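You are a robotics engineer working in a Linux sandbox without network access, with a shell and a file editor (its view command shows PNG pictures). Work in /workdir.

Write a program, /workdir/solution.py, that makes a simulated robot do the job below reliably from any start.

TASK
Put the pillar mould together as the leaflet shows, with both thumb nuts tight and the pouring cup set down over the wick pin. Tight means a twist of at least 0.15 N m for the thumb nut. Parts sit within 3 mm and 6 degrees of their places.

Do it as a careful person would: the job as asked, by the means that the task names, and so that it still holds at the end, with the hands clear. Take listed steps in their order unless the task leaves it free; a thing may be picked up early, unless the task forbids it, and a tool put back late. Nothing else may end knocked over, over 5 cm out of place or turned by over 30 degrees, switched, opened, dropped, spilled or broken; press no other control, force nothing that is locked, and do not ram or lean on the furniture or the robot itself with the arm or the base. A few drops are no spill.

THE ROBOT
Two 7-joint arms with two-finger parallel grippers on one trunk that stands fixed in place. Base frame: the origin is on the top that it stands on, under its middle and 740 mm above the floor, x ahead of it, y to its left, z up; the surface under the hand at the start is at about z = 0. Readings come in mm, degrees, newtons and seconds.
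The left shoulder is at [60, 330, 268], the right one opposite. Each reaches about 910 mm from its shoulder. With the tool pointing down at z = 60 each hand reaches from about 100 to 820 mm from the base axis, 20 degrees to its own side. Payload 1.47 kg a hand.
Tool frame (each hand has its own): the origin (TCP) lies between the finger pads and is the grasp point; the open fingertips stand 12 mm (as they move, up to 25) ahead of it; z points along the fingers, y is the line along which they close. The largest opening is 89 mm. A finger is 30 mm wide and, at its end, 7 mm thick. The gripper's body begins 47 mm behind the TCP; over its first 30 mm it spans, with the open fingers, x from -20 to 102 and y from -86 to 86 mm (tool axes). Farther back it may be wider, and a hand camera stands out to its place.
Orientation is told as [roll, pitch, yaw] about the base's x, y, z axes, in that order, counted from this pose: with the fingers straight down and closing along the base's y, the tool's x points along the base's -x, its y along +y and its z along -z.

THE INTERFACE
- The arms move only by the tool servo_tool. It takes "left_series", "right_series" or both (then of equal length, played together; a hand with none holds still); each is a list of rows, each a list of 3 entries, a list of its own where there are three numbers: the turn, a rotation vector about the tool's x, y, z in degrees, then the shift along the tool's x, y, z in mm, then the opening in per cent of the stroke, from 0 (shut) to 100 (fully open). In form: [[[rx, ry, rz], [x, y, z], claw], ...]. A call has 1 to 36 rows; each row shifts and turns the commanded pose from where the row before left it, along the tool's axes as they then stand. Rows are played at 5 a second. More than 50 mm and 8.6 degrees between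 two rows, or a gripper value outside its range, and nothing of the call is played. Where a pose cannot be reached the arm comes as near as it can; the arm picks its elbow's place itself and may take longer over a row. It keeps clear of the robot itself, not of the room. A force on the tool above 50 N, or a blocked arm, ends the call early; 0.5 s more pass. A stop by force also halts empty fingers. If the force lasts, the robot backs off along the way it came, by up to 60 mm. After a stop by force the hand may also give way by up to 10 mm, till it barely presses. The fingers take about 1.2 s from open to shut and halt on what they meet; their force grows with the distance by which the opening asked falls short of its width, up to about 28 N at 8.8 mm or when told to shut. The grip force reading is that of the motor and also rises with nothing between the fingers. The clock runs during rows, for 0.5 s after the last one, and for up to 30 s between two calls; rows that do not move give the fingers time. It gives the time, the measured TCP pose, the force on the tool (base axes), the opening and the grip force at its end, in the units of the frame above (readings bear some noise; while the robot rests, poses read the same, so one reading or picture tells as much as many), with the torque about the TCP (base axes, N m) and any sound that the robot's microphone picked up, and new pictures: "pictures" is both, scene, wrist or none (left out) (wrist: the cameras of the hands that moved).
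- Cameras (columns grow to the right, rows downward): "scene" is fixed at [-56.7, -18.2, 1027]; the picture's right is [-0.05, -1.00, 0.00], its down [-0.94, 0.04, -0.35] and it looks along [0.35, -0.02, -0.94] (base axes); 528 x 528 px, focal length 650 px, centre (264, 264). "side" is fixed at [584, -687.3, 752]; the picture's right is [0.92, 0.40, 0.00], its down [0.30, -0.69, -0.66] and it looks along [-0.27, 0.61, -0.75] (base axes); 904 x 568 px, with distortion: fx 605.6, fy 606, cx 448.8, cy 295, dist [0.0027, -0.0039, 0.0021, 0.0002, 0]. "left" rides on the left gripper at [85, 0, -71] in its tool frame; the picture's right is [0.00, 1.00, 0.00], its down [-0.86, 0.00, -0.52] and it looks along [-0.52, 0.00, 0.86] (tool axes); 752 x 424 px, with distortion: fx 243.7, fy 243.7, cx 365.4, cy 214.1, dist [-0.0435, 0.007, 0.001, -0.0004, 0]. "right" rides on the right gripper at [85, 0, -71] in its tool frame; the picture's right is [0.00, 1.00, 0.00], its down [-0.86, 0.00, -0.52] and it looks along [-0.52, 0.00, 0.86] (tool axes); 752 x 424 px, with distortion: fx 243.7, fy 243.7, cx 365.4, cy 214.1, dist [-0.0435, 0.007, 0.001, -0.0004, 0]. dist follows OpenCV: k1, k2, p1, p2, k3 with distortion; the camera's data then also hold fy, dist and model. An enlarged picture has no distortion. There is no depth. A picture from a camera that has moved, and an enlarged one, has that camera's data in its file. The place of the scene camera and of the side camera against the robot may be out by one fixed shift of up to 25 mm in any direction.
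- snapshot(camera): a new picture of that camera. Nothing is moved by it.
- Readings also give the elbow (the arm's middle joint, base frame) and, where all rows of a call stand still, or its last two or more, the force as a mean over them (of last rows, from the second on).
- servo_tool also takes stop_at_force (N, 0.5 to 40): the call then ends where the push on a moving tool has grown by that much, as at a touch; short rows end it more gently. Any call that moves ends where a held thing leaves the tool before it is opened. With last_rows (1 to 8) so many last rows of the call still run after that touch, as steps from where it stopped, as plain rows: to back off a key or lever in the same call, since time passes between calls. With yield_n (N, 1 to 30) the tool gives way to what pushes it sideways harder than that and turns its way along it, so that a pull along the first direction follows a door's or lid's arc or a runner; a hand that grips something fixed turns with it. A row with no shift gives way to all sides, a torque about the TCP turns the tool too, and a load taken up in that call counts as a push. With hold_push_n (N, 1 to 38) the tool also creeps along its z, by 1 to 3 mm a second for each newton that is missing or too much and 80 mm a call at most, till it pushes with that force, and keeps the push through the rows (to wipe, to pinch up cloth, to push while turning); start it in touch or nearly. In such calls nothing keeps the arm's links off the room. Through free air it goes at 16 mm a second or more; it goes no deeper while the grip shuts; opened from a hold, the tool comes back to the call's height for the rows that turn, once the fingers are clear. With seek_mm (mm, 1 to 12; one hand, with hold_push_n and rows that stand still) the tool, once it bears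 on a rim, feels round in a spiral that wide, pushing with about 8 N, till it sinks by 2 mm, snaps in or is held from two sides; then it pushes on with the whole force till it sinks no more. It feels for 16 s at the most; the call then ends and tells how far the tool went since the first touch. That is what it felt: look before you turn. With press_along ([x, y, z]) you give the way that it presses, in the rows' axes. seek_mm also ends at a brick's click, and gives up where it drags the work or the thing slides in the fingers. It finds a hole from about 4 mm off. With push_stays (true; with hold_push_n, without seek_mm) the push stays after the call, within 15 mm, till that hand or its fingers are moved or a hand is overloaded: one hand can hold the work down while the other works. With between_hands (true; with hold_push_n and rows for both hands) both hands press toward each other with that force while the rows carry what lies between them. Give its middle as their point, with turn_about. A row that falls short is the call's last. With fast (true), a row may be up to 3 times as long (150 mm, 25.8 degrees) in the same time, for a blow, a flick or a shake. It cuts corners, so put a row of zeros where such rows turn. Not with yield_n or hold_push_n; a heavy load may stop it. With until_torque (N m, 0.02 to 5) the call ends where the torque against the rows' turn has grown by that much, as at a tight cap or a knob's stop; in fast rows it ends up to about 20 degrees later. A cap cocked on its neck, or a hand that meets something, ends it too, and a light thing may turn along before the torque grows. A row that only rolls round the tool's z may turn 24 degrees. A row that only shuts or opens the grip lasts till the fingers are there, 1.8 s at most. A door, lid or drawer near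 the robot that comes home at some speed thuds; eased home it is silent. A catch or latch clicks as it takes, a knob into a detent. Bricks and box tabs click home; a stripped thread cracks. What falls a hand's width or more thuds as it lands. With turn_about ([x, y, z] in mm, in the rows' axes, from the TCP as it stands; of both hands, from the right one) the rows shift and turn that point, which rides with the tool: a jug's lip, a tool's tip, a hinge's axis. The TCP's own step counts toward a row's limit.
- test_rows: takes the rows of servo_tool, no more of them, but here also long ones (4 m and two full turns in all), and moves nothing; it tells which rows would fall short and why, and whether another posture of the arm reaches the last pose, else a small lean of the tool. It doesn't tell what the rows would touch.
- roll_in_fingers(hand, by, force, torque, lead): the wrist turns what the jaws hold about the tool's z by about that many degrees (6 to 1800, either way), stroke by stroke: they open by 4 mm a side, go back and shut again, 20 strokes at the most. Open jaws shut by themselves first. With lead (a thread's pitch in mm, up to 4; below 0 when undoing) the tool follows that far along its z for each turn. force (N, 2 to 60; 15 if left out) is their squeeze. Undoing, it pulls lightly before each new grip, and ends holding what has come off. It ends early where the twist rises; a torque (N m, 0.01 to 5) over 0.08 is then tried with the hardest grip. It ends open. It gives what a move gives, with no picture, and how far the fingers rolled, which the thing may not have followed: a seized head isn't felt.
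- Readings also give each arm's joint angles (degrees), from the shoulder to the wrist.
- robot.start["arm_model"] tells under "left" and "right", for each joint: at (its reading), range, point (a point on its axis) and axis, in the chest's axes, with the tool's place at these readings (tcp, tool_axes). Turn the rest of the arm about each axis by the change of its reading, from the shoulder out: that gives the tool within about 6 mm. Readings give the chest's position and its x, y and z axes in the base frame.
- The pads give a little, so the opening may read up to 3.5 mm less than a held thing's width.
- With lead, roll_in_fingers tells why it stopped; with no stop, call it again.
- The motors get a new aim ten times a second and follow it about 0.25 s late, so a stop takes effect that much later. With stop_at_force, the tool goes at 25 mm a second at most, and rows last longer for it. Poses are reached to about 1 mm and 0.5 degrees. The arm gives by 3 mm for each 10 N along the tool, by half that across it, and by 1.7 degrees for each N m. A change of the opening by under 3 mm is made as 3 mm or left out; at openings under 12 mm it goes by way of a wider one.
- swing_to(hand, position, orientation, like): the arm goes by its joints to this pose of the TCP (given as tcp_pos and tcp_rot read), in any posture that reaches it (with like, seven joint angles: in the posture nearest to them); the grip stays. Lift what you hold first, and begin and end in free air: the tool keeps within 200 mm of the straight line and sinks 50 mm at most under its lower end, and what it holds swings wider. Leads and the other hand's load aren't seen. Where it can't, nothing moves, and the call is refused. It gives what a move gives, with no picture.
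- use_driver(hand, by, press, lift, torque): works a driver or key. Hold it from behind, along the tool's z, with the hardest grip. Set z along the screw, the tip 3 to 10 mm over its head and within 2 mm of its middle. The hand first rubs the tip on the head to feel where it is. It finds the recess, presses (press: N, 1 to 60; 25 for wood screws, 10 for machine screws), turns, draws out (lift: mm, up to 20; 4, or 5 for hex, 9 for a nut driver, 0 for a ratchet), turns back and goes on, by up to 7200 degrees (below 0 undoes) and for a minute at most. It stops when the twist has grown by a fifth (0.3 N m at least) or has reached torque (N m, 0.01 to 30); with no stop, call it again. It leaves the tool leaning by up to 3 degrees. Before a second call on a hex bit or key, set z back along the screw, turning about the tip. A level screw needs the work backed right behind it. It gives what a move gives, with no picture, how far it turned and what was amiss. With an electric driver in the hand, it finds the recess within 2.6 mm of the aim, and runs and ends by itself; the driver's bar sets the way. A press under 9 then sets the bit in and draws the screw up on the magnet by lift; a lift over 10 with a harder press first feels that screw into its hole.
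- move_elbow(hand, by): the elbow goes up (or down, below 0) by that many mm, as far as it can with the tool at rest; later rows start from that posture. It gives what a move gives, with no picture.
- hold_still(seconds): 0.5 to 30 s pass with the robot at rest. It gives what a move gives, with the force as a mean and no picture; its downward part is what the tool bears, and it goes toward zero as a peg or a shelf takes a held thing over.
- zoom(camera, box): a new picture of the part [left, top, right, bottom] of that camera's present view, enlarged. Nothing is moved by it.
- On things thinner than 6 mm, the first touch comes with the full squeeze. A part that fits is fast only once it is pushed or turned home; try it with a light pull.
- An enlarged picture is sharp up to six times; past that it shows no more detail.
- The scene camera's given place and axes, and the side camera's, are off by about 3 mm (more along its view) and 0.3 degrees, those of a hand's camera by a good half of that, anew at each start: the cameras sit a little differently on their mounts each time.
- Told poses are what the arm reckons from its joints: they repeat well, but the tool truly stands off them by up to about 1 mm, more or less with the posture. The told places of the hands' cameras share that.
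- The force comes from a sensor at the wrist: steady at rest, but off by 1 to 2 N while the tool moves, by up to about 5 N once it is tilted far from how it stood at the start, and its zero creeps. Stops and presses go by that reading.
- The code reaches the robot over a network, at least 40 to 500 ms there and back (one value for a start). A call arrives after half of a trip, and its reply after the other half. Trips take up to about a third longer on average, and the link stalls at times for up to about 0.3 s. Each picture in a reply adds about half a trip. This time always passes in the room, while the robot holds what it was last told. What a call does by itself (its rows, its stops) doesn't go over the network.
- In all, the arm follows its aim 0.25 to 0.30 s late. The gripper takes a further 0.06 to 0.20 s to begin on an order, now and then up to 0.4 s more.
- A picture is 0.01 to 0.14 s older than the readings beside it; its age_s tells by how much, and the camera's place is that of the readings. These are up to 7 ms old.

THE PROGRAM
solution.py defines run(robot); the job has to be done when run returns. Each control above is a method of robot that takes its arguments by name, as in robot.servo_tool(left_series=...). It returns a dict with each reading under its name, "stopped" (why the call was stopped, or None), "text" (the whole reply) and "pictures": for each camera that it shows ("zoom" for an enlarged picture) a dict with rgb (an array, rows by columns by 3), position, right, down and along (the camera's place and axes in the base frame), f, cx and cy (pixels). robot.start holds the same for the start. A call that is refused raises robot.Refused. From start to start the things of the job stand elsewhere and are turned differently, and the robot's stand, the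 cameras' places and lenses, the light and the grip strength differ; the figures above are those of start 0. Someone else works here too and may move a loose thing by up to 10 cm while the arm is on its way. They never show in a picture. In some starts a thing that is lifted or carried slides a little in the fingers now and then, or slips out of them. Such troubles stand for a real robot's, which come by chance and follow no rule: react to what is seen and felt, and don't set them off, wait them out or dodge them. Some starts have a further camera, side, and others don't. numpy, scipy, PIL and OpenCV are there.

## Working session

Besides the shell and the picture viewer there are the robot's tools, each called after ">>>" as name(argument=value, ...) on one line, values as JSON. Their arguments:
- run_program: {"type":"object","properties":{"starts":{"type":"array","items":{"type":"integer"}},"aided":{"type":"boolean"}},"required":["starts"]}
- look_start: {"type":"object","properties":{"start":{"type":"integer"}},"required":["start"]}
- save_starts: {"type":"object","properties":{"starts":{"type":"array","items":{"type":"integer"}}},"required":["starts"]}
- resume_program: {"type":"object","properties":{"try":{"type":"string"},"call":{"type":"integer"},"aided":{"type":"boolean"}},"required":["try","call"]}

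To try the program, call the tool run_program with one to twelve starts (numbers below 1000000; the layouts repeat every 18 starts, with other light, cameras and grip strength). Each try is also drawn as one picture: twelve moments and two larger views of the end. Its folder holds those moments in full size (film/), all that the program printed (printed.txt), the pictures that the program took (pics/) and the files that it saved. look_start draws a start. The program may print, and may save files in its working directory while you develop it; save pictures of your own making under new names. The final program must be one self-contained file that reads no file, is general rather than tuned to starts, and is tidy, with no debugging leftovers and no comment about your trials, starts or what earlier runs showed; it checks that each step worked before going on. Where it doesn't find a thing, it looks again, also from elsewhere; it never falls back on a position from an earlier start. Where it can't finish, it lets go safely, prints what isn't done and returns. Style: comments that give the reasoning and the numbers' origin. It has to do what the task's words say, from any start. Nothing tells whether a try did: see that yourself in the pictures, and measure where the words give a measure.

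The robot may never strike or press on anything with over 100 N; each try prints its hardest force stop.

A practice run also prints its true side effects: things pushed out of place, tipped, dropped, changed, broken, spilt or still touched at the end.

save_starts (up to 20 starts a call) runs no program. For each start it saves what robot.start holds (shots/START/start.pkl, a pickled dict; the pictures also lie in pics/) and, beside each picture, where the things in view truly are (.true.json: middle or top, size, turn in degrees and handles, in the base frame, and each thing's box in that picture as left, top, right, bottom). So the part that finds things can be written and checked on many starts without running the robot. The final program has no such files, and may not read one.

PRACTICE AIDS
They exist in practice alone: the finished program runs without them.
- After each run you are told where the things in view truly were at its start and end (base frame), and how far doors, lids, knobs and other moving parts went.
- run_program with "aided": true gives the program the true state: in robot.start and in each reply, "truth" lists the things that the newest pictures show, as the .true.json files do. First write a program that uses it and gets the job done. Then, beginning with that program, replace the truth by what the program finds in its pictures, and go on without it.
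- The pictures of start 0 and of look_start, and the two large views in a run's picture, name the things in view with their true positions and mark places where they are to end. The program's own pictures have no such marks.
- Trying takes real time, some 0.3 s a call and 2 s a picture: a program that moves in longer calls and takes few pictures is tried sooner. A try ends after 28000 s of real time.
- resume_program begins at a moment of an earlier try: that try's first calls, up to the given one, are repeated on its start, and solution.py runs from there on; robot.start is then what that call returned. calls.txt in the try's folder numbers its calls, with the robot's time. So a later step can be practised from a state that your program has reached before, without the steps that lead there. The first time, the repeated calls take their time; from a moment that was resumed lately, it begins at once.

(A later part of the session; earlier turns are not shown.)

```bash
cd /workdir && cp final_a.py solution.py; grep -E "Setback|STAGING|NOTED.*wick|SHOV|DROP" runs/056_start69/log.txt | head -24 | cut -c1-200; echo; grep -E "Setback|STAGING|NOTED.*wick|SHOV|DROP|SEARCH" runs/056_start70/log.txt | head -30 | cut -c1-200
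```

```text
   NOTED recognise<holds_pin wick pin (362.52,230.38,74.49) yaw 0.13 tilt 0.10 truth [([363.0, 230.0, 75.0], -90.0, 0)]
DROP wick pin at [338.  81. 295.]
Setback while trying to fit the wick pin: the wick pin is not on its seat.
   NOTED examine<hunt wick pin (438.76,36.64,10.49) yaw -109.90 tilt 90.00 truth [([431.0, 38.0, 11.0], -110.0, 90)]
   STAGING wick pin (438.76,36.64,10.49) yaw -109.90 tilt 90.00 -> right w4 c2.0 wick pin (213.26,95.17,10.49) yaw -135.61 tilt 90.00 cpu 2
   STAGING wick pin (213.26,95.17,10.49) yaw -135.61 tilt 90.00 -> right w4 c2.0 wick pin (433.26,95.24,10.49) yaw -44.39 tilt 90.00 cpu 1
   STAGING wick pin (433.26,95.24,10.49) yaw -44.39 tilt 90.00 -> left w4 c2.0 wick pin (433.26,95.24,10.49) yaw -0.61 tilt 90.00 cpu 1
   STAGING wick pin (433.26,95.24,10.49) yaw -0.61 tilt 90.00 -> right w4 c2.0 wick pin (433.26,95.24,10.49) yaw -44.39 tilt 90.00 cpu 1
   STAGING wick pin (433.26,95.24,10.49) yaw -44.39 tilt 90.00 -> left w4 c2.0 wick pin (433.26,95.24,10.49) yaw -0.61 tilt 90.00 cpu 1
   STAGING wick pin (433.26,95.24,10.49) yaw -0.61 tilt 90.00 -> right w4 c2.0 wick pin (433.26,95.24,10.49) yaw -44.39 tilt 90.00 cpu 1
Setback while trying to fit the wick pin: the wick pin does not come to lie so that it can be fitted.
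   NOTED recognise<survey wick pin (434.09,93.91,10.49) yaw -44.33 tilt 90.00 truth [([433.0, 95.0, 11.0], -44.0, 90)]
   STAGING wick pin (434.09,93.91,10.49) yaw -44.33 tilt 90.00 -> right w4 c2.0 wick pin (433.27,65.24,10.49) yaw -44.39 tilt 90.00 cpu 1
   STAGING wick pin (433.27,65.24,10.49) yaw -44.39 tilt 90.00 -> left w4 c2.0 wick pin (433.23,185.24,10.49) yaw 179.39 tilt 90.00 cpu 1
   STAGING wick pin (433.23,185.24,10.49) yaw 179.39 tilt 90.00 -> left w4 c2.0 wick pin (433.23,185.24,10.49) yaw 0.61 tilt 90.00 cpu 1
   NOTED examine<doubt wick pin (439.30,283.04,10.51) yaw 179.82 tilt 90.00 truth [([438.0, 283.0, 11.0], 179.0, 90)]
   STAGING wick pin (439.30,283.04,10.51) yaw 179.82 tilt 90.00 -> left w4 c2.0 wick pin (433.23,185.24,10.51) yaw -178.48 tilt 90.00 cpu 1
   STAGING wick pin (433.23,185.24,10.51) yaw -178.48 tilt 90.00 -> left w4 c2.0 wick pin (433.23,185.24,10.51) yaw -1.52 tilt 90.00 cpu 1
   STAGING wick pin (433.23,185.24,10.51) yaw -1.52 tilt 90.00 -> left w4 c2.0 wick pin (433.23,185.24,10.51) yaw -178.48 tilt 90.00 cpu 1
Setback while trying to fit the wick pin: the wick pin does not come to lie so that it can be fitted.
   NOTED recognise<survey wick pin (433.79,184.92,10.51) yaw -177.84 tilt 90.00 truth [([433.0, 185.0, 11.0], -179.0, 90)]
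   STAGING wick pin (433.79,184.92,10.51) yaw -177.84 tilt 90.00 -> left w4 c2.0 wick pin (433.23,185.24,10.51) yaw -1.52 tilt 90.00 cpu 1
   STAGING wick pin (433.23,185.24,10.51) yaw -1.52 tilt 90.00 -> left w4 c2.0 wick pin (433.23,185.24,10.51) yaw -178.48 tilt 90.00 cpu 1
   STAGING wick pin (433.23,185.24,10.51) yaw -178.48 tilt 90.00 -> left w4 c2.0 wick pin (433.23,185.24,10.51) yaw -1.52 tilt 90.00 cpu 1

   NOTED recognise<holds_pin wick pin (363.87,130.29,74.46) yaw 0.20 tilt 0.71 truth [([363.0, 130.0, 75.0], -90.0, 0)]
DROP wick pin at [355. 104. 296.]
Setback while trying to fit the wick pin: the wick pin has slipped out of the fingers.
   fit43 SEARCH wick pin at (355,104,40) r125 3 views 8 guesses cpu 3.2 truth [([340.0, 95.0, 11.0], 99.0, 90)]
   fit60 SEARCH wick pin at (340,94,8) r88 3 views 8 guesses cpu 2.8 truth [([340.0, 95.0, 11.0], 99.0, 90)]
   NOTED examine<hunt wick pin (340.44,95.87,10.50) yaw 98.75 tilt 90.00 truth [([340.0, 95.0, 11.0], 99.0, 90)]
   STAGING wick pin (340.44,95.87,10.50) yaw 98.75 tilt 90.00 -> left w4 c2.0 wick pin (432.78,325.61,10.50) yaw 136.20 tilt 90.00 cpu 2
   STAGING wick pin (432.78,325.61,10.50) yaw 136.20 tilt 90.00 -> left w4 c2.0 wick pin (433.16,55.61,10.50) yaw 43.80 tilt 90.00 cpu 1
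   STAGING wick pin (433.16,55.61,10.50) yaw 43.80 tilt 90.00 -> right w4 c2.0 wick pin (433.37,-94.39,10.50) yaw 46.20 tilt 90.00 cpu 1
   fit96 SEARCH wick pin at (434,56,40) r113 3 views 8 guesses cpu 3.2 truth [([433.0, 55.0, 11.0], 44.0, 90)]
   fit115 SEARCH wick pin at (434,55,11) r88 3 views 8 guesses cpu 2.7 truth [([433.0, 55.0, 11.0], 44.0, 90)]
Setback while trying to fit the wick pin: the wick pin is not where it was.
   fit159 SEARCH wick pin at (313,-20,40) r125 3 views 8 guesses cpu 2.7 truth [([433.0, 55.0, 11.0], 44.0, 90)]
   fit176 SEARCH wick pin at (437,56,10) r88 3 views 8 guesses cpu 2.7 truth [([433.0, 55.0, 11.0], 44.0, 90)]
   fit195 SEARCH wick pin at (314,-200,40) r125 3 views 8 guesses cpu 3.1 truth [([433.0, 55.0, 11.0], 44.0, 90)]
   fit208 SEARCH wick pin at (313,160,40) r125 3 views 8 guesses cpu 3.2 truth [([433.0, 55.0, 11.0], 44.0, 90)]
   fit225 SEARCH wick pin at (434,55,9) r88 3 views 8 guesses cpu 2.8 truth [([433.0, 55.0, 11.0], 44.0, 90)]
   NOTED examine<hunt wick pin (434.49,55.78,10.52) yaw -136.05 tilt 90.00 truth [([433.0, 55.0, 11.0], 44.0, 90)]
   STAGING wick pin (434.49,55.78,10.52) yaw -136.05 tilt 90.00 -> right w4 c2.0 wick pin (433.37,-94.39,10.52) yaw -132.85 tilt 90.00 cpu 1
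   STAGING wick pin (433.37,-94.39,10.52) yaw -132.85 tilt 90.00 -> right w4 c2.0 wick pin (433.37,-94.39,10.52) yaw -137.15 tilt 90.00 cpu 1
   STAGING wick pin (433.37,-94.39,10.52) yaw -137.15 tilt 90.00 -> right w4 c2.0 wick pin (433.37,-94.39,10.52) yaw 47.15 tilt 90.00 cpu 1
   STAGING wick pin (433.37,-94.39,10.52) yaw 47.15 tilt 90.00 -> right w4 c2.0 wick pin (433.37,-94.39,10.52) yaw -137.15 tilt 90.00 cpu 1
   STAGING wick pin (433.37,-94.39,10.52) yaw -137.15 tilt 90.00 -> right w4 c2.0 wick pin (433.37,-94.39,10.52) yaw 47.15 tilt 90.00 cpu 1
   STAGING wick pin (433.37,-94.39,10.52) yaw 47.15 tilt 90.00 -> right w4 c2.0 wick pin (433.37,-94.39,10.52) yaw -137.15 tilt 90.00 cpu 1
Setback while trying to fit the wick pin: the wick pin does not come to lie so that it can be fitted.
   NOTED recognise<survey wick pin (433.45,-93.76,10.52) yaw -136.19 tilt 90.00 truth [([433.0, -95.0, 11.0], 43.0, 90)]
   STAGING wick pin (433.45,-93.76,10.52) yaw -136.19 tilt 90.00 -> right w4 c2.0 wick pin (433.37,-94.39,10.52) yaw -137.15 tilt 90.00 cpu 1
   STAGING wick pin (433.37,-94.39,10.52) yaw -137.15 tilt 90.00 -> right w4 c2.0 wick pin (433.37,-94.39,10.52) yaw 47.15 tilt 90.00 cpu 1
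   STAGING wick pin (433.37,-94.39,10.52) yaw 47.15 tilt 90.00 -> right w4 c2.0 wick pin (433.37,-94.39,10.52) yaw -137.15 tilt 90.00 cpu 1
   STAGING wick pin (433.37,-94.39,10.52) yaw -137.15 tilt 90.00 -> right w4 c2.0 wick pin (433.37,-94.39,10.52) yaw 47.15 tilt 90.00 cpu 1
```

```bash
cd /workdir && ls && wc -l src/*.py && cat src/50_bench.py
```

```text
D
L
build.sh
chk.py
dbg.py
dev.py
drop.py
e.py
ed.py
exp_base.py
final_a.py
k1.py
m1.pkl
m1.py
m1f.py
m2.py
meas.py
mont.py
o1.txt
o2.txt
pics
runs
shots
shv.py
solution.py
src
src_015
src_028
src_032
src_046
src_049
start0
t1.py
t10.py
t11.py
t12.py
t13.py
t14.py
t15.py
t16.py
t17.py
t18.py
t19.py
t2.py
t20.py
t21.py
t22.py
t23.py
t24.py
t25.py
t26.py
t27.py
t28.py
t29.py
t3.py
t4.py
t5.py
t6.py
t7.py
t8.py
t9.py
unused.py
v
vt.py
xp1.py
xp2.py
xp3.py
   124 src/10_head.py
   247 src/20_shapes.py
   584 src/30_vision.py
   262 src/40_motion.py
   479 src/50_bench.py
   133 src/60_rig.py
   381 src/70_scout.py
   369 src/80_job.py
  2579 total
# ----------------------------------------------------------------------------------------
# Grasps
# ----------------------------------------------------------------------------------------

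MOST_LEAN = 65.0  # of the fingers, from straight down, when they take or leave a part
PLAY = 10.0       # how much wider than a part the fingers open: the studs leave no more room


class Grasp:
    """A way to hold a shape. pose is the tool's in the part's frame; tip is where the shut
    fingers end. Of two grasps that both work, the one with less cost is taken."""

    def __init__(self, tip, closing, approach, width, cost=0.0):
        self.pose = from_axes(tip - tip_reach(width) * approach,
                              np.cross(closing, approach), closing, approach)
        self.tip, self.width, self.cost = tip, width, cost


class Load:
    """A part that the tool has just shut on. pose is the part's in the tool's frame."""

    def __init__(self, part, grasp, tool, width):
        self.shape, self.grasp, self.width, self.origin = part.shape, grasp, width, part.pose
        # The pads centre and square the part; along their faces it stays as it was met.
        error = inverse(part.pose @ grasp.pose) @ tool
        self.pose = inverse(grasp.pose @ shift(place(error) * (1, 0, 1))
                            @ turn(Y, rotation_vector(error)[1]))

    def at(self, tool):
        return Part(self.shape, tool @ self.pose)

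    def squash(self):
        """The halves are rubber: in the grip they narrow to the fingers' opening."""
        narrowing = np.diag([1, self.width / self.grasp.width if self.shape is HALF else 1, 1, 1])
        return self.grasp.pose @ narrowing @ inverse(self.grasp.pose)


def grasps_from_above(shape):
    """The grasps with which an upright part can be put into the mould."""
    if shape is HALF:
        # By the narrow end, set back so that the 30 mm pads miss the other half.
        return [Grasp((0, 17, 58), s * X, -Z, 50) for s in (1, -1)]
    if not shape.is_round:
        # A thin part is held the more safely, the farther the fingertips reach below it. The
        # collar is taken off its middle, since the palm comes down as far as the wick pin's top.
        return [Grasp((x, 0, z), s * Y, -Z, 2 * shape.high[1], cost)
                for x in ((31, -31) if shape is COLLAR else (0,)) for s in (1, -1)
                for z, cost in ((-4, 0), (1, 3), (3.5, 8))]
    height, width = {NUT: (2.5, 25.4), CUP: (16, 46), PIN: (PIN_LENGTH - 34, 4)}[shape]
    return [Grasp((0, 0, height), spin[:3, 1], -Z, width) for spin in around(30)]


def holds(part):
    """Where the pads may close on a part: the point, the closing direction, the width and
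    how far the fingertips may go past the point, the firmest hold first."""
    shape = part.shape
    if shape is HALF:
        return [(*hold, (16, 9, 4, -1)) for hold in [((0, 11, 62), X, 50), ((0, 11, 20), X, 56),
                                                     ((17, 11, 60), Y, 22), ((-17, 11, 60), Y, 22)]]
    if not shape.is_round:  # by its long sides, or by its faces if it stands on edge
        side = shape.high[1]
        # The collar also with one finger in its window.
        walls = [hold for s in (1, -1) if shape is COLLAR for hold in [
            ((0, 25.3 * s, 4), Y, 5.4, (3, 0.5)), ((46.8 * s, 0, 4), X, 42.4, (3, 0.5))]]
        return walls + [hold for x in (0, 30, -30, 55, -55) for hold in [
            ((x, 0, 4), Y, 2 * side, (3, 0.5)),
            ((x, side - 8, 4), Z, 8, (8,)), ((x, 8 - side, 4), Z, 8, (8,))]]
    level = unit(np.cross(part.pose[2, :3], Z)) if 5 < part.tilt < 175 else X
    if shape is PIN:
        return [((0, 0, z), level, 4, (15, 6, 0)) for z in (107, 120, 90, 70, 35)]
    height, width, depths = {NUT: (9.5, 25.4, (7, 4, 1.5)), CUP: (22, 46, (14, 8, 3))}[shape]
    return [((0, 0, height), spin[:3, :3] @ level, width, depths) for spin in around(15)[:12]] + [
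        (shape.middle, Z, shape.high[2], depths)]


def grasps_from_any_side(part):
    """Grasps for standing a part up or fetching it out of a tight place."""
    grasps = []
    for point, closing, width, depths in holds(part):
        slant = abs(part.pose[2, :3] @ closing)
        for angle, s in itertools.product(range(0, 360, 15), (1, -1)):
            approach = turn(closing, angle)[:3, :3] @ (X if abs(closing[2]) > 0.5 else Z)
            lean = angle_between(part.pose[:3, :3] @ approach, -Z)
            tips = [point + depth * approach for depth in depths]
            if part.shape in (NUT, CUP):
                # With their corners the pads get down to a low rim, and in beside a wall.
                tips += [tips[-1] + way * np.cross(closing, approach) for way in (11.5, -11.5)]
            grasps += [Grasp(tip, s * closing, approach, width,
                             cost=min(rank, len(depths)) + slant + (lean / 40) ** 2)
                       for rank, tip in enumerate(tips) if lean < MOST_LEAN]
    skin = part.shape.skin[::3]
    return [grasp for grasp in grasps if gripper_gap(grasp.pose, grasp.width + 2, skin) > 0]


def pushes(part, ahead, floor):
    """Ways for shut fingers to stand just behind a part, above floor, so as to push it ahead.

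    Those come first that meet it low down and in the middle, where it turns and tips least.
    """
    skin, aside, to_part = part.skin, np.cross(Z, ahead), inverse(part.pose)
    skin = skin[np.argsort(skin @ ahead)]
    cells = np.round((skin - part.middle) @ np.c_[ahead / 40, aside / 10, Z / 12])
    hindmost = skin[np.unique(cells.astype(int), axis=0, return_index=True)[1]]
    spots = sorted(hindmost, key=lambda spot: abs((spot - part.middle) @ aside) + spot[2] / 2)
    for spot, lean, (yaw, half_depth) in itertools.product(
            spots, (0 * Z, 25 * aside, -25 * aside, 25 * ahead, -25 * ahead),
            ((0, 15), (180, 15), (90, 10), (270, 10))):
        tool = (shift(spot - (half_depth + 5) * ahead) @ turn(lean)
                @ pointing_down(tip_reach(0) * Z, heading(ahead) + yaw))
        tool = shift(0, 0, max(spot[2] - 6, floor + 1.2) - lowest_point(tool)) @ tool
        if (gripper_gap(shift(ahead * 10 + 2 * Z) @ tool, 0, skin) == 0
                and all(gripper_gap(shift(0, 0, z) @ tool, 0, skin) > 2.5 for z in (0, 20, 50))):
            tool = to_part @ tool
            yield Grasp(apply(tool, tip_reach(0) * Z), tool[:3, 1], tool[:3, 2], 0.0)


# ----------------------------------------------------------------------------------------
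# What stands on the bench, and how the arms keep clear of it
# ----------------------------------------------------------------------------------------

TRAVEL_HEIGHT = 168.0  # the wick pin ends at 140, and a swing sags a little
LEAFLET_FOOT = 183.0   # it leans back from at least this far behind the base's middle,
LEAFLET_SLOPE = 0.555  # by so much for each mm of its height
BEST_REACH = (380, 0)  # where both hands get at a part from all sides
SHOVE = 55.0           # makes room for a finger, and for the palm beside the mould


def box_corners(boxes):
    return np.array([corner for box in boxes for corner in itertools.product(*box.T)])


def lowest_point(tool, width=0.0):
    return apply(tool, box_corners(gripper_boxes(width)))[:, 2].min()


def headroom(tool, held):
    """How far the hand and the part that it holds, if any, are above the travelling height."""
    return min(lowest_point(tool), held.corners[:, 2].min() if held else math.inf) - TRAVEL_HEIGHT


def raised(tool, held=None):
    """The pose above tool in which hand and part pass over everything on the board."""
    return shift(0, 0, max(0, -headroom(tool, held))) @ tool


def gripper_gap(tool, width, cloud):
    """The distance from the gripper to the nearest of the points, up to 25 mm."""
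    boxes = gripper_boxes(width)
    local = apply(inverse(tool), cloud)
    local = local[np.all((local > boxes[:, 0].min(0) - 25) & (local < boxes[:, 1].max(0) + 25), 1)]
    outside = np.maximum(boxes[:, 0] - local[:, None], local[:, None] - boxes[:, 1]).clip(0)
    return math.sqrt(np.square(outside).sum(2).min(initial=25 ** 2))


def post(xy, radius, low, high):
    return np.vstack([ring(radius, z)[::4, :3] + (*xy, 0) for z in np.arange(low, high, 10)])


class Bench:
    """The mould base with what stands around it, the loose parts and the fitted ones.

    The base's frame has x along the board and y away from the robot. site is that frame as
    it was at first, with the base in the middle of the board and the leaflet behind it.
    """

    def __init__(self, hands):
        self.base = self.site = None
        self.props = []   # the pin's stand and the bars under the flat parts
        self.loose = []
        self.fitted = {}  # step: its seat, in the base's frame
        # The robot refuses to bring a gripper nearer than 85 mm to the axis of its own
        # column, or to that of the other column and the shoulder on it.
        self.columns = {hand: np.vstack([post(hand.arm.shoulder[:2], 85, 0, 200),
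                                         post(hand.other.arm.shoulder[:2], 87, 0, 340)])
                        for hand in hands}
        # The scene camera's pole stands on the origin, with a foot and a bracket.
        self.pole = np.vstack([post((0, 0), 55, 0, 60), post((40, 0), 35, 55, 110),
                               post((-10, 0), 35, 60, 700)])

    def set_base(self, base):
        self.base = Part(BASE, base.pose @ turn(Z, 0 if base.pose[0, 1] > 0 else 180))
        if self.site is None:
            self.site = self.base.pose

    def local(self, points):
        """How far points lie from the site: along the board, and across it."""
        offsets = np.asarray(points)[..., :2] - self.site[:2, 3]
        return offsets @ self.site[:2, 0], offsets @ self.site[:2, 1]

    def beyond_rim(self, points):
        """How far points lie outside the board, which is 800 by 320."""
        along, across = self.local(points)
        return np.maximum(abs(along) - 400, abs(across - 10) - 160)

    def on_rim(self, xy):
        """Whether xy lies on the board's rim, or on the strip between it and the leaflet."""
        along, across = self.local(xy)
        return abs(self.beyond_rim(xy)) < 5 or across > 170 and abs(along) < 280

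    def support(self, points):
        """The height of the top under points."""
        return BOARD_TOP * (self.beyond_rim(points) < 0)

    def bedded(self, part):
        """The pose of a part. A lying pin's height is less sure in pictures than the top's."""
        support = self.support(part.middle)
        if part.shape is PIN and abs(part.tilt - 90) < 3 and part.middle[2] < support + 5.5:
            return resting(PIN, levelled(part).pose, part.middle, support).pose
        return part.pose

    def before_walls(self, points):
        """How far points lie from the walls and the shelf, as pictures of the room place them."""
        if self.site is None:
            return np.full(len(points), math.inf)
        along, across = self.local(points)
        return np.minimum(650 - abs(along), 390 - across)

    def may_hold_a_part(self, xy):
        """Leaves out the leaflet, the walls and the floor, which bear the parts' colours too."""
        along, across = self.local(xy)
        return xy[0] > 20 and abs(along) < 600 and across < (200 if abs(along) < 230 else 350)

    def before_leaflet(self, points):
        """How far points lie in front of the leaflet."""
        along, across = self.local(points)
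        return np.maximum(abs(along) - 225, LEAFLET_FOOT + LEAFLET_SLOPE * points[..., 2] - across)

    def buries(self, points, without=None):
        """Which points lie under the top, behind the leaflet or inside a known part."""
        buried = (self.before_leaflet(points) < -15) | (points[..., 2] < self.support(points) - 3)
        for part in self.parts(without):
            near = np.all(abs(points - part.middle) < part.shape.radius, axis=-1)
            buried[near] |= part.shape.contains(apply(inverse(part.pose), points[near]))
        return buried

    def bears(self, part):
        """Whether the part rests on something, neither afloat nor sunk into the top."""
        others = np.vstack([other.skin for other in self.parts(without=part)])
        lowest = min(part.skin, key=lambda point: point[2])
        return lowest[2] > self.support(lowest) - 5 and (
            lowest[2] < BOARD_TOP + 5 or cKDTree(others).query(part.skin)[0].min() < 5)

    def on_mould(self, part):
        return (abs(apply(inverse(self.base.pose), part.skin)[:, :2]) < BASE.high[:2]).all(1).any()

    def in_mould(self, step):
        return Part(step.shape, self.base.pose @ self.fitted[step])

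    def parts(self, without=None):
        """Everything on the bench but one part or one step's part."""
        if self.base is None:
            return []
        fitted = [self.in_mould(step) for step in self.fitted if step is not without]
        return [part for part in (self.base, *self.props, *self.loose, *fitted)
                if part is not without]

    def leaflet(self):
        """Points on the leaflet, which is 420 wide and may stand 40 to either side."""
        return apply(self.site, [(x, LEAFLET_FOOT + LEAFLET_SLOPE * z, z - BOARD_TOP)
                                 for x in range(-250, 251, 10) for z in np.linspace(0, 265, 25)])

    def cloud(self, without=None):
        """Points on everything that a gripper must not meet."""
        if self.base is None:
            return self.pole
        return np.vstack([self.pole, self.leaflet(), *(part.skin for part in self.parts(without))])

    def floor_gap(self, tool, width):
        corners = apply(tool, box_corners(gripper_boxes(width)))
        return (corners[:, 2] - self.support(corners)).min()

    def free_spots(self, part):
        """Places on the board with room around them to set the part down, the roomiest first."""
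        grid = itertools.product(range(-345, 346, 30), range(-100, 121, 20), [0])
        spots = apply(self.site, list(grid))[:, :2]
        room = cKDTree(self.cloud(without=part)[:, :2]).query(spots)[0]
        merit = (np.minimum(room, part.shape.radius + 70)
                 - 0.1 * np.linalg.norm(spots - BEST_REACH, axis=1))
        chosen = []
        for index in np.argsort(-merit):
            if room[index] > 45 and all(math.dist(spots[index], spot) > 90 for spot in chosen):
                chosen.append(spots[index])
        return chosen[:6]


class Planner:
    """Judges poses and postures against the bench as it is now."""

    def __init__(self, bench, without=None):
        self.bench, self.cloud = bench, bench.cloud(without)
        self.tree = cKDTree(self.cloud)
        self.known = {}

    def links_clear(self, hand, joints, other_joints):
        spheres = hand.arm.spheres(joints)[2:]
        others = hand.other.arm.spheres(other_joints)
        gaps = np.linalg.norm(spheres[:, None, :3] - others[:, :3], axis=2) - others[:, 3]
        centres, radii = spheres[:, :3], spheres[:, 3]
        room = np.minimum.reduce([gaps.min(1), self.tree.query(centres)[0],
                                  centres[:, 2] - BOARD_TOP, self.bench.before_walls(centres)])
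        return np.all(room > radii)

    def way_down(self, hand, top, tool, other_joints):
        """A posture at top from which the arm can come straight to tool, and the one there."""
        corners = apply(tool, box_corners(gripper_boxes(STROKE)))
        # The cameras do not show what is behind the robot, so no gripper goes there.
        if (corners[:, 0].min() < -20 or self.bench.before_walls(corners).min() < 15
                or any(gripper_gap(pose, STROKE, self.bench.columns[hand]) == 0
                       for pose in straight(top, tool, 50, 90) + [top])):
            return None, None
        for joints in hand.arm.postures(top):
            low = hand.arm.follow(joints, tool)
            if low is not None and all(self.links_clear(hand, q, other_joints)
                                       for q in (joints, low)):
                return joints, low
        return None, None

    def swing_clear(self, hand, start, end):
        """Whether hand and load stay in free air while the joints go evenly from start to end."""
        for joints in np.linspace(start, end, 12)[1:]:
            tool = hand.arm.forward(joints)[0]
            if not (abs(hand.arm.spheres(joints)[3, 1]) < Arm.ELBOW_SPREAD + 10
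                    and headroom(tool, hand.load and hand.load.at(tool)) > -22
                    and gripper_gap(tool, hand.width, self.cloud) > 5
                    and self.links_clear(hand, joints, hand.other.joints)):
                return False
        return True

    def room(self, tool, width):
        """The least gap around the gripper while it shuts on that width."""
        openings = (width, width + PLAY)
        if min(self.bench.floor_gap(tool, opening) for opening in openings) < 0.3:
            return 0.0
        return min(gripper_gap(tool, opening, self.cloud) for opening in openings)

    def has_room(self, part):
        """Whether a part that is set down there lies on the board and well clear of things."""
        skin = part.skin[::25]
        return (self.bench.beyond_rim(skin).max() < 0
                and self.tree.query(skin, distance_upper_bound=15)[0].min() > 15)

    def cost(self, hand, part, grasp):
        """How awkward it is to take or leave the part where it is, with that grasp.

        A gap of 12 mm round the fingers, a joint 25 degrees from its end, and 200 mm off the
        arm's easiest reach each count 1. A gap within the arm's 1 mm of error rules it out.
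        """
        tool = part.pose @ grasp.pose
        key = (hand.name, grasp.width, *np.round(tool[:3].ravel(), 2))
            self.known[key] = math.inf
            gap = self.room(tool, grasp.width)
            if gap > 1.2 and not hand.shuns(tool):
                top, low = self.way_down(hand, raised(tool, part), tool, hand.other.parked)
                if top is not None:
                    slack = min(hand.arm.slack(top), hand.arm.slack(low))
                    radius = np.linalg.norm((place(tool) - hand.arm.shoulder)[:2])
                    self.known[key] = 12 / gap + 25 / slack + ((radius - 400) / 200) ** 2

    def fitting(self, hands, part, seats):
        """The best (cost, hand, grasp, seat) that takes the part straight to one of the seats."""
        best = (math.inf, None, None, None)
        if part.tilt < 25:
            grasps = grasps_from_above(part.shape)
        else:  # the pin cannot stand by itself; the hand goes level to set it in
            grasps = grasps_from_any_side(part) if part.shape is PIN else []
        # The fingers pass the halves by only 1 mm with the plate, but the studs guide it by then.
        guided = shift(0, 0, 15 * (part.shape is PLATE))
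        for hand, grasp in itertools.product(hands, grasps):
            taking = grasp.cost + self.cost(hand, part, grasp)
            for seat in seats if taking < best[0] else []:
                seated = Part(part.shape, guided @ self.bench.base.pose @ seat)
                cost = taking + self.cost(hand, seated, grasp)
                if cost < best[0]:
                    best = (cost, hand, grasp, seat)
        return best

    def staging(self, hands, part):
        """A (hand, grasp, part as it is let go) that brings it to a free spot, or None.

        It is set upright if that can be done, else on its side, else on its head, so that
        a hand can go on from there. Failing all that, it is set down as it hangs.
        """
        spots, grasps = self.bench.free_spots(part), grasps_from_any_side(part)
        if part.shape in (COLLAR, PLATE):
            aims = [(0,)]
        elif part.shape is PIN:
            aims = [(90, -90)]
        else:
            aims = [(0,), (90, -90), (180,)][:1 + (part.tilt > 25) + (part.tilt > 135)]
        for tilts in [*aims, None]:
            best = (math.inf, None)
            for (awkwardness, grasp, rest), hand in itertools.product(
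                    turnings(part.shape, grasps, tilts), hands):
                if awkwardness + 3 > best[0]:  # taking and leaving cost 3 at the very least
                    break
                taking = awkwardness + self.cost(hand, part, grasp)
                if taking + 1.5 > best[0] or taking == math.inf:
                    continue
                onward = onward_grasps(settled(rest))
                for spot, spin in itertools.product(spots, around(45)):
                    goal = rest.moved(shift(spot, 0) @ spin)
                    if not self.has_room(goal):
                        continue
                    cost = taking + self.cost(hand, goal, grasp)
                    if cost < best[0] and (tilts is None or any(
                            self.cost(other, settled(goal), way) < 8
                            for way in onward for other in hands)):
                        best = (cost, (hand, grasp, goal))
            if best[1]:
                return best[1]
        return None

    def shoving(self, hands, part):
        """A (hand, push, way) that slides the part out into the open, or None."""
        bench, skin = self.bench, part.skin

        def caught(way):
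            return bench.buries(skin + way, without=part).sum()

        def merit(way):
            return (np.minimum(self.tree.query(skin[::10] + way)[0], 70).mean()
                    - 0.1 * math.dist((part.middle + way)[:2], BEST_REACH))

        ways = [SHOVE * (bench.site @ spin)[:3, 0] for spin in around(15)]
        for way in sorted(ways, key=merit, reverse=True):
            if (bench.may_hold_a_part(part.middle + 2 * way)
                    and max(map(caught, np.linspace(0 * way, way, 25))) < caught(0 * way) + 3):
                path = [part.moved(shift(share * way)) for share in (0, 1, 0.5, 0.25, 0.75)]
                for push, hand in itertools.product(
                        pushes(part, unit(way), bench.support(part.middle)), hands):
                    if all(self.cost(hand, stop, push) < 12 for stop in path):
                        return hand, push, way
        return None


def turnings(shape, grasps, tilts):
    """Ways to set a part down with the grasps, the easiest first.

    It is turned about the line between the pads to one of the tilts, or for None so that the
    fingers point down. Each way is (awkwardness, grasp, the part let go over the origin).
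    """
    ways = []
    for grasp in grasps:
        if tilts is None:
            attitudes = [FINGERS_DOWN @ inverse(grasp.pose)]
        elif abs(grasp.pose[2, 1]) > 0.5 and not shape.is_round:
            # Held by its faces, it is let go at a slant, from which it falls flat.
            attitudes = [turn(grasp.pose[:3, 0], slant) for slant in (32, -32, 42, -42)]
        else:
            attitudes = [turn(grasp.pose[:3, 1], tilt) for tilt in tilts]
        for attitude in attitudes:
            lean = angle_between((attitude @ grasp.pose)[:3, 2], -Z)
            if lean < MOST_LEAN:
                rest = resting(shape, attitude, (0, 0), BOARD_TOP)
                # A fingertip may meet the board first; the part then drops the last bit.
                drop = max(0, BOARD_TOP + 0.5 - min(lowest_point(rest.pose @ grasp.pose, opening)
                                                    for opening in grasp.width + np.r_[0, PLAY]))
                if drop < 3.5:
                    ways.append((grasp.cost + (lean / 40) ** 2 + drop / 2, grasp,
                                 rest.moved(shift(0, 0, drop))))
    return sorted(ways, key=lambda way: way[0])


def settled(part):
    """How a part that is let go on the board comes to lie."""
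    return resting(part.shape, levelled(part).pose, part.middle, BOARD_TOP)


def onward_grasps(part):
    """A few grasps that would bring a part on the board nearer to being fitted."""
    if part.tilt < 25:
        grasps = grasps_from_above(part.shape)
    else:
        tilts = (90, -90) if part.tilt > 135 or part.shape is PIN else (0,)
        grasps = [way[1] for way in turnings(part.shape, grasps_from_any_side(part), tilts)]
    return [grasp for grasp in grasps
            if lowest_point(part.pose @ grasp.pose, grasp.width) > BOARD_TOP + 0.3][:4]
```

```bash
cd /workdir; cat t5.py; cat t11.py
```

```text
from vt import *
class Fake:
    def __init__(s,n): s.start=dev.start(n)
def world(n):
    job=Job(Fake(n)); b=job.bench; T=dev.truth(n)
    for t in T:
        if t['name']=='mould base': b.set_base(Part(BASE,shift(*t['centre'][:2],9)@turn(Z,t['yaw']))); b.props=[Part(STAND,b.site@shift(-150,50,0))]
    seen=[]
    for t in T:
        sh=SH.get(t['name'])
        if sh is None or sh is BASE: continue
        p=resting(sh,turn(Z,t['yaw']+(180 if sh is HALF and 0 else 0))@turn(X,t['tilt']),t['centre'],t['foot_top_z'][0] if t['tilt']!=55 else 0)
        b.loose.append(p)
    return job
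def gdesc(h,tool): return f"{h.name[0]} at {place(tool).round()} lean {angle_between(tool[:3,2],-Z):.0f} x{heading(tool[:3,0]):.0f}"
if __name__=='__main__':
  for n in map(int,sys.argv[1:]):
    job=world(n); b=job.bench; print('start',n,place(b.base.pose))
    for step in STEPS:
        t=time.process_time()
        for k in range(4):
            parts=[p for p in b.loose if p.shape is step.shape]
            c,h,g,seat,p=job.plan(step,parts)
            if h: break
            p=min(parts,key=lambda p:p.tilt); plan=Planner(b,p).staging(job.hands,p)
            if not plan: print('   NO STAGING',desc(p)); break
            h2,g2,goal=plan; pose=goal.pose
            print(f"   stage {desc(p)}: w{g2.width} c{g2.cost:.1f} {gdesc(h2,p.pose@g2.pose)} -> {gdesc(h2,pose@g2.pose)} tilt {Part(p.shape,pose).tilt:.0f} cpu {time.process_time()-t:.1f}")
            p.pose=settled(goal).pose
        if not h: print('   FAIL',step.name); b.loose.remove(p); b.fitted[step]=job.free_seats(step)[0]; continue
        if c>12 or time.process_time()-t>3: print(f"  {step.name} cost {c:.1f} gc {g.cost} {gdesc(h,p.pose@g.pose)} -> {gdesc(h,b.base.pose@seat@g.pose)} cpu {time.process_time()-t:.1f}")
        b.loose.remove(p); b.fitted[step]=seat if step.shape is not NUT else shift(0,0,-6.5)@seat
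"""random-pose planner test: python3 t11.py shape rest_deg count seed"""
from t5 import *
import os
name,rests,count=sys.argv[1],sys.argv[2].split(','),int(sys.argv[3]); rng=np.random.default_rng(int(sys.argv[4]) if len(sys.argv)>4 else 0)
k=[i for i,s in enumerate(STEPS) if name in s.name][0]; step=STEPS[k]
for rest in rests:
  res=[]
  for it in range(count):
    n=int(rng.integers(18)); job=world(n); b=job.bench
    for s in STEPS[:k]:
        b.loose.remove([p for p in b.loose if p.shape is s.shape][0]); seat=job.free_seats(s)[0]; b.fitted[s]=seat if s.shape is not NUT else shift(0,0,-6.5)@seat
    old=[p for p in b.loose if p.shape is step.shape][0]; b.loose.remove(old)
    att=turn({'x':X,'y':Y}[rest[0]],float(rest[1:]))
    while True:
        xy=old.middle[:2]+(b.base.middle-old.middle)[:2]*rng.uniform(0,1)+rng.normal(size=2)*45
        p=resting(step.shape,turn(Z,rng.uniform(0,360))@att,xy,b.support(xy))
        near=os.environ.get('NEAR')
        if near:
            xy=b.base.middle[:2]+rng.uniform(-1,1,2)*(45+step.shape.radius*1.3,80+step.shape.radius*1.3); top=near=='top'
            if top and not (abs(xy-b.base.middle[:2])<(42,77)).all(): continue
            p=resting(step.shape,turn(Z,rng.uniform(0,360))@att,xy,35 if top else 9)
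        if len({b.support(c) for c in p.skin[::15]})==1 and b.local(xy)[1]<170 and not any(o.shape.contains(apply(inverse(o.pose),p.skin)).any() for o in b.parts()): break
    gap=cKDTree(b.cloud()).query(p.skin[::3])[0].min()
    b.loose.append(p); t=time.process_time(); path=[]; first=Part(p.shape,p.pose)
    for j in range(5):
        c,h,g,seat,_=job.plan(step,[p])
        if h is None and step.shape is PIN: p.turn_over(); c,h,g,seat,_=job.plan(step,[p])
        if h: break
        plan=Planner(b,p).staging(job.hands,p)
        if not plan:
            t1=time.process_time(); plan=Planner(b,p).shoving(job.hands,p)
            if not plan: path.append(f'NONE{time.process_time()-t1:.0f}s'); break
            path.append(f'shove{time.process_time()-t1:.0f}s'); p.pose=shift(plan[2]*0.9)@p.pose; p.pose=resting(p.shape,p.pose,p.middle,9).pose if not b.on_mould(p) and b.support(p.middle) else p.pose; continue
        h2,g2,goal=plan
        path.append(f"{angle_between((p.pose@g2.pose)[:3,2],-Z):.0f}/{angle_between((goal.pose@g2.pose)[:3,2],-Z):.0f}>{settled(goal).tilt:.0f}")
        p.pose=settled(goal).pose
    res.append(' '.join(path) or 'direct')
    if not h: print('FAIL',n,desc(first),'local',np.round(b.local(first.middle)),f'gap {gap:.0f}',path)
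  print(name,rest,collections.Counter(res).most_common(),f'last cpu {time.process_time()-t:.0f}')
```

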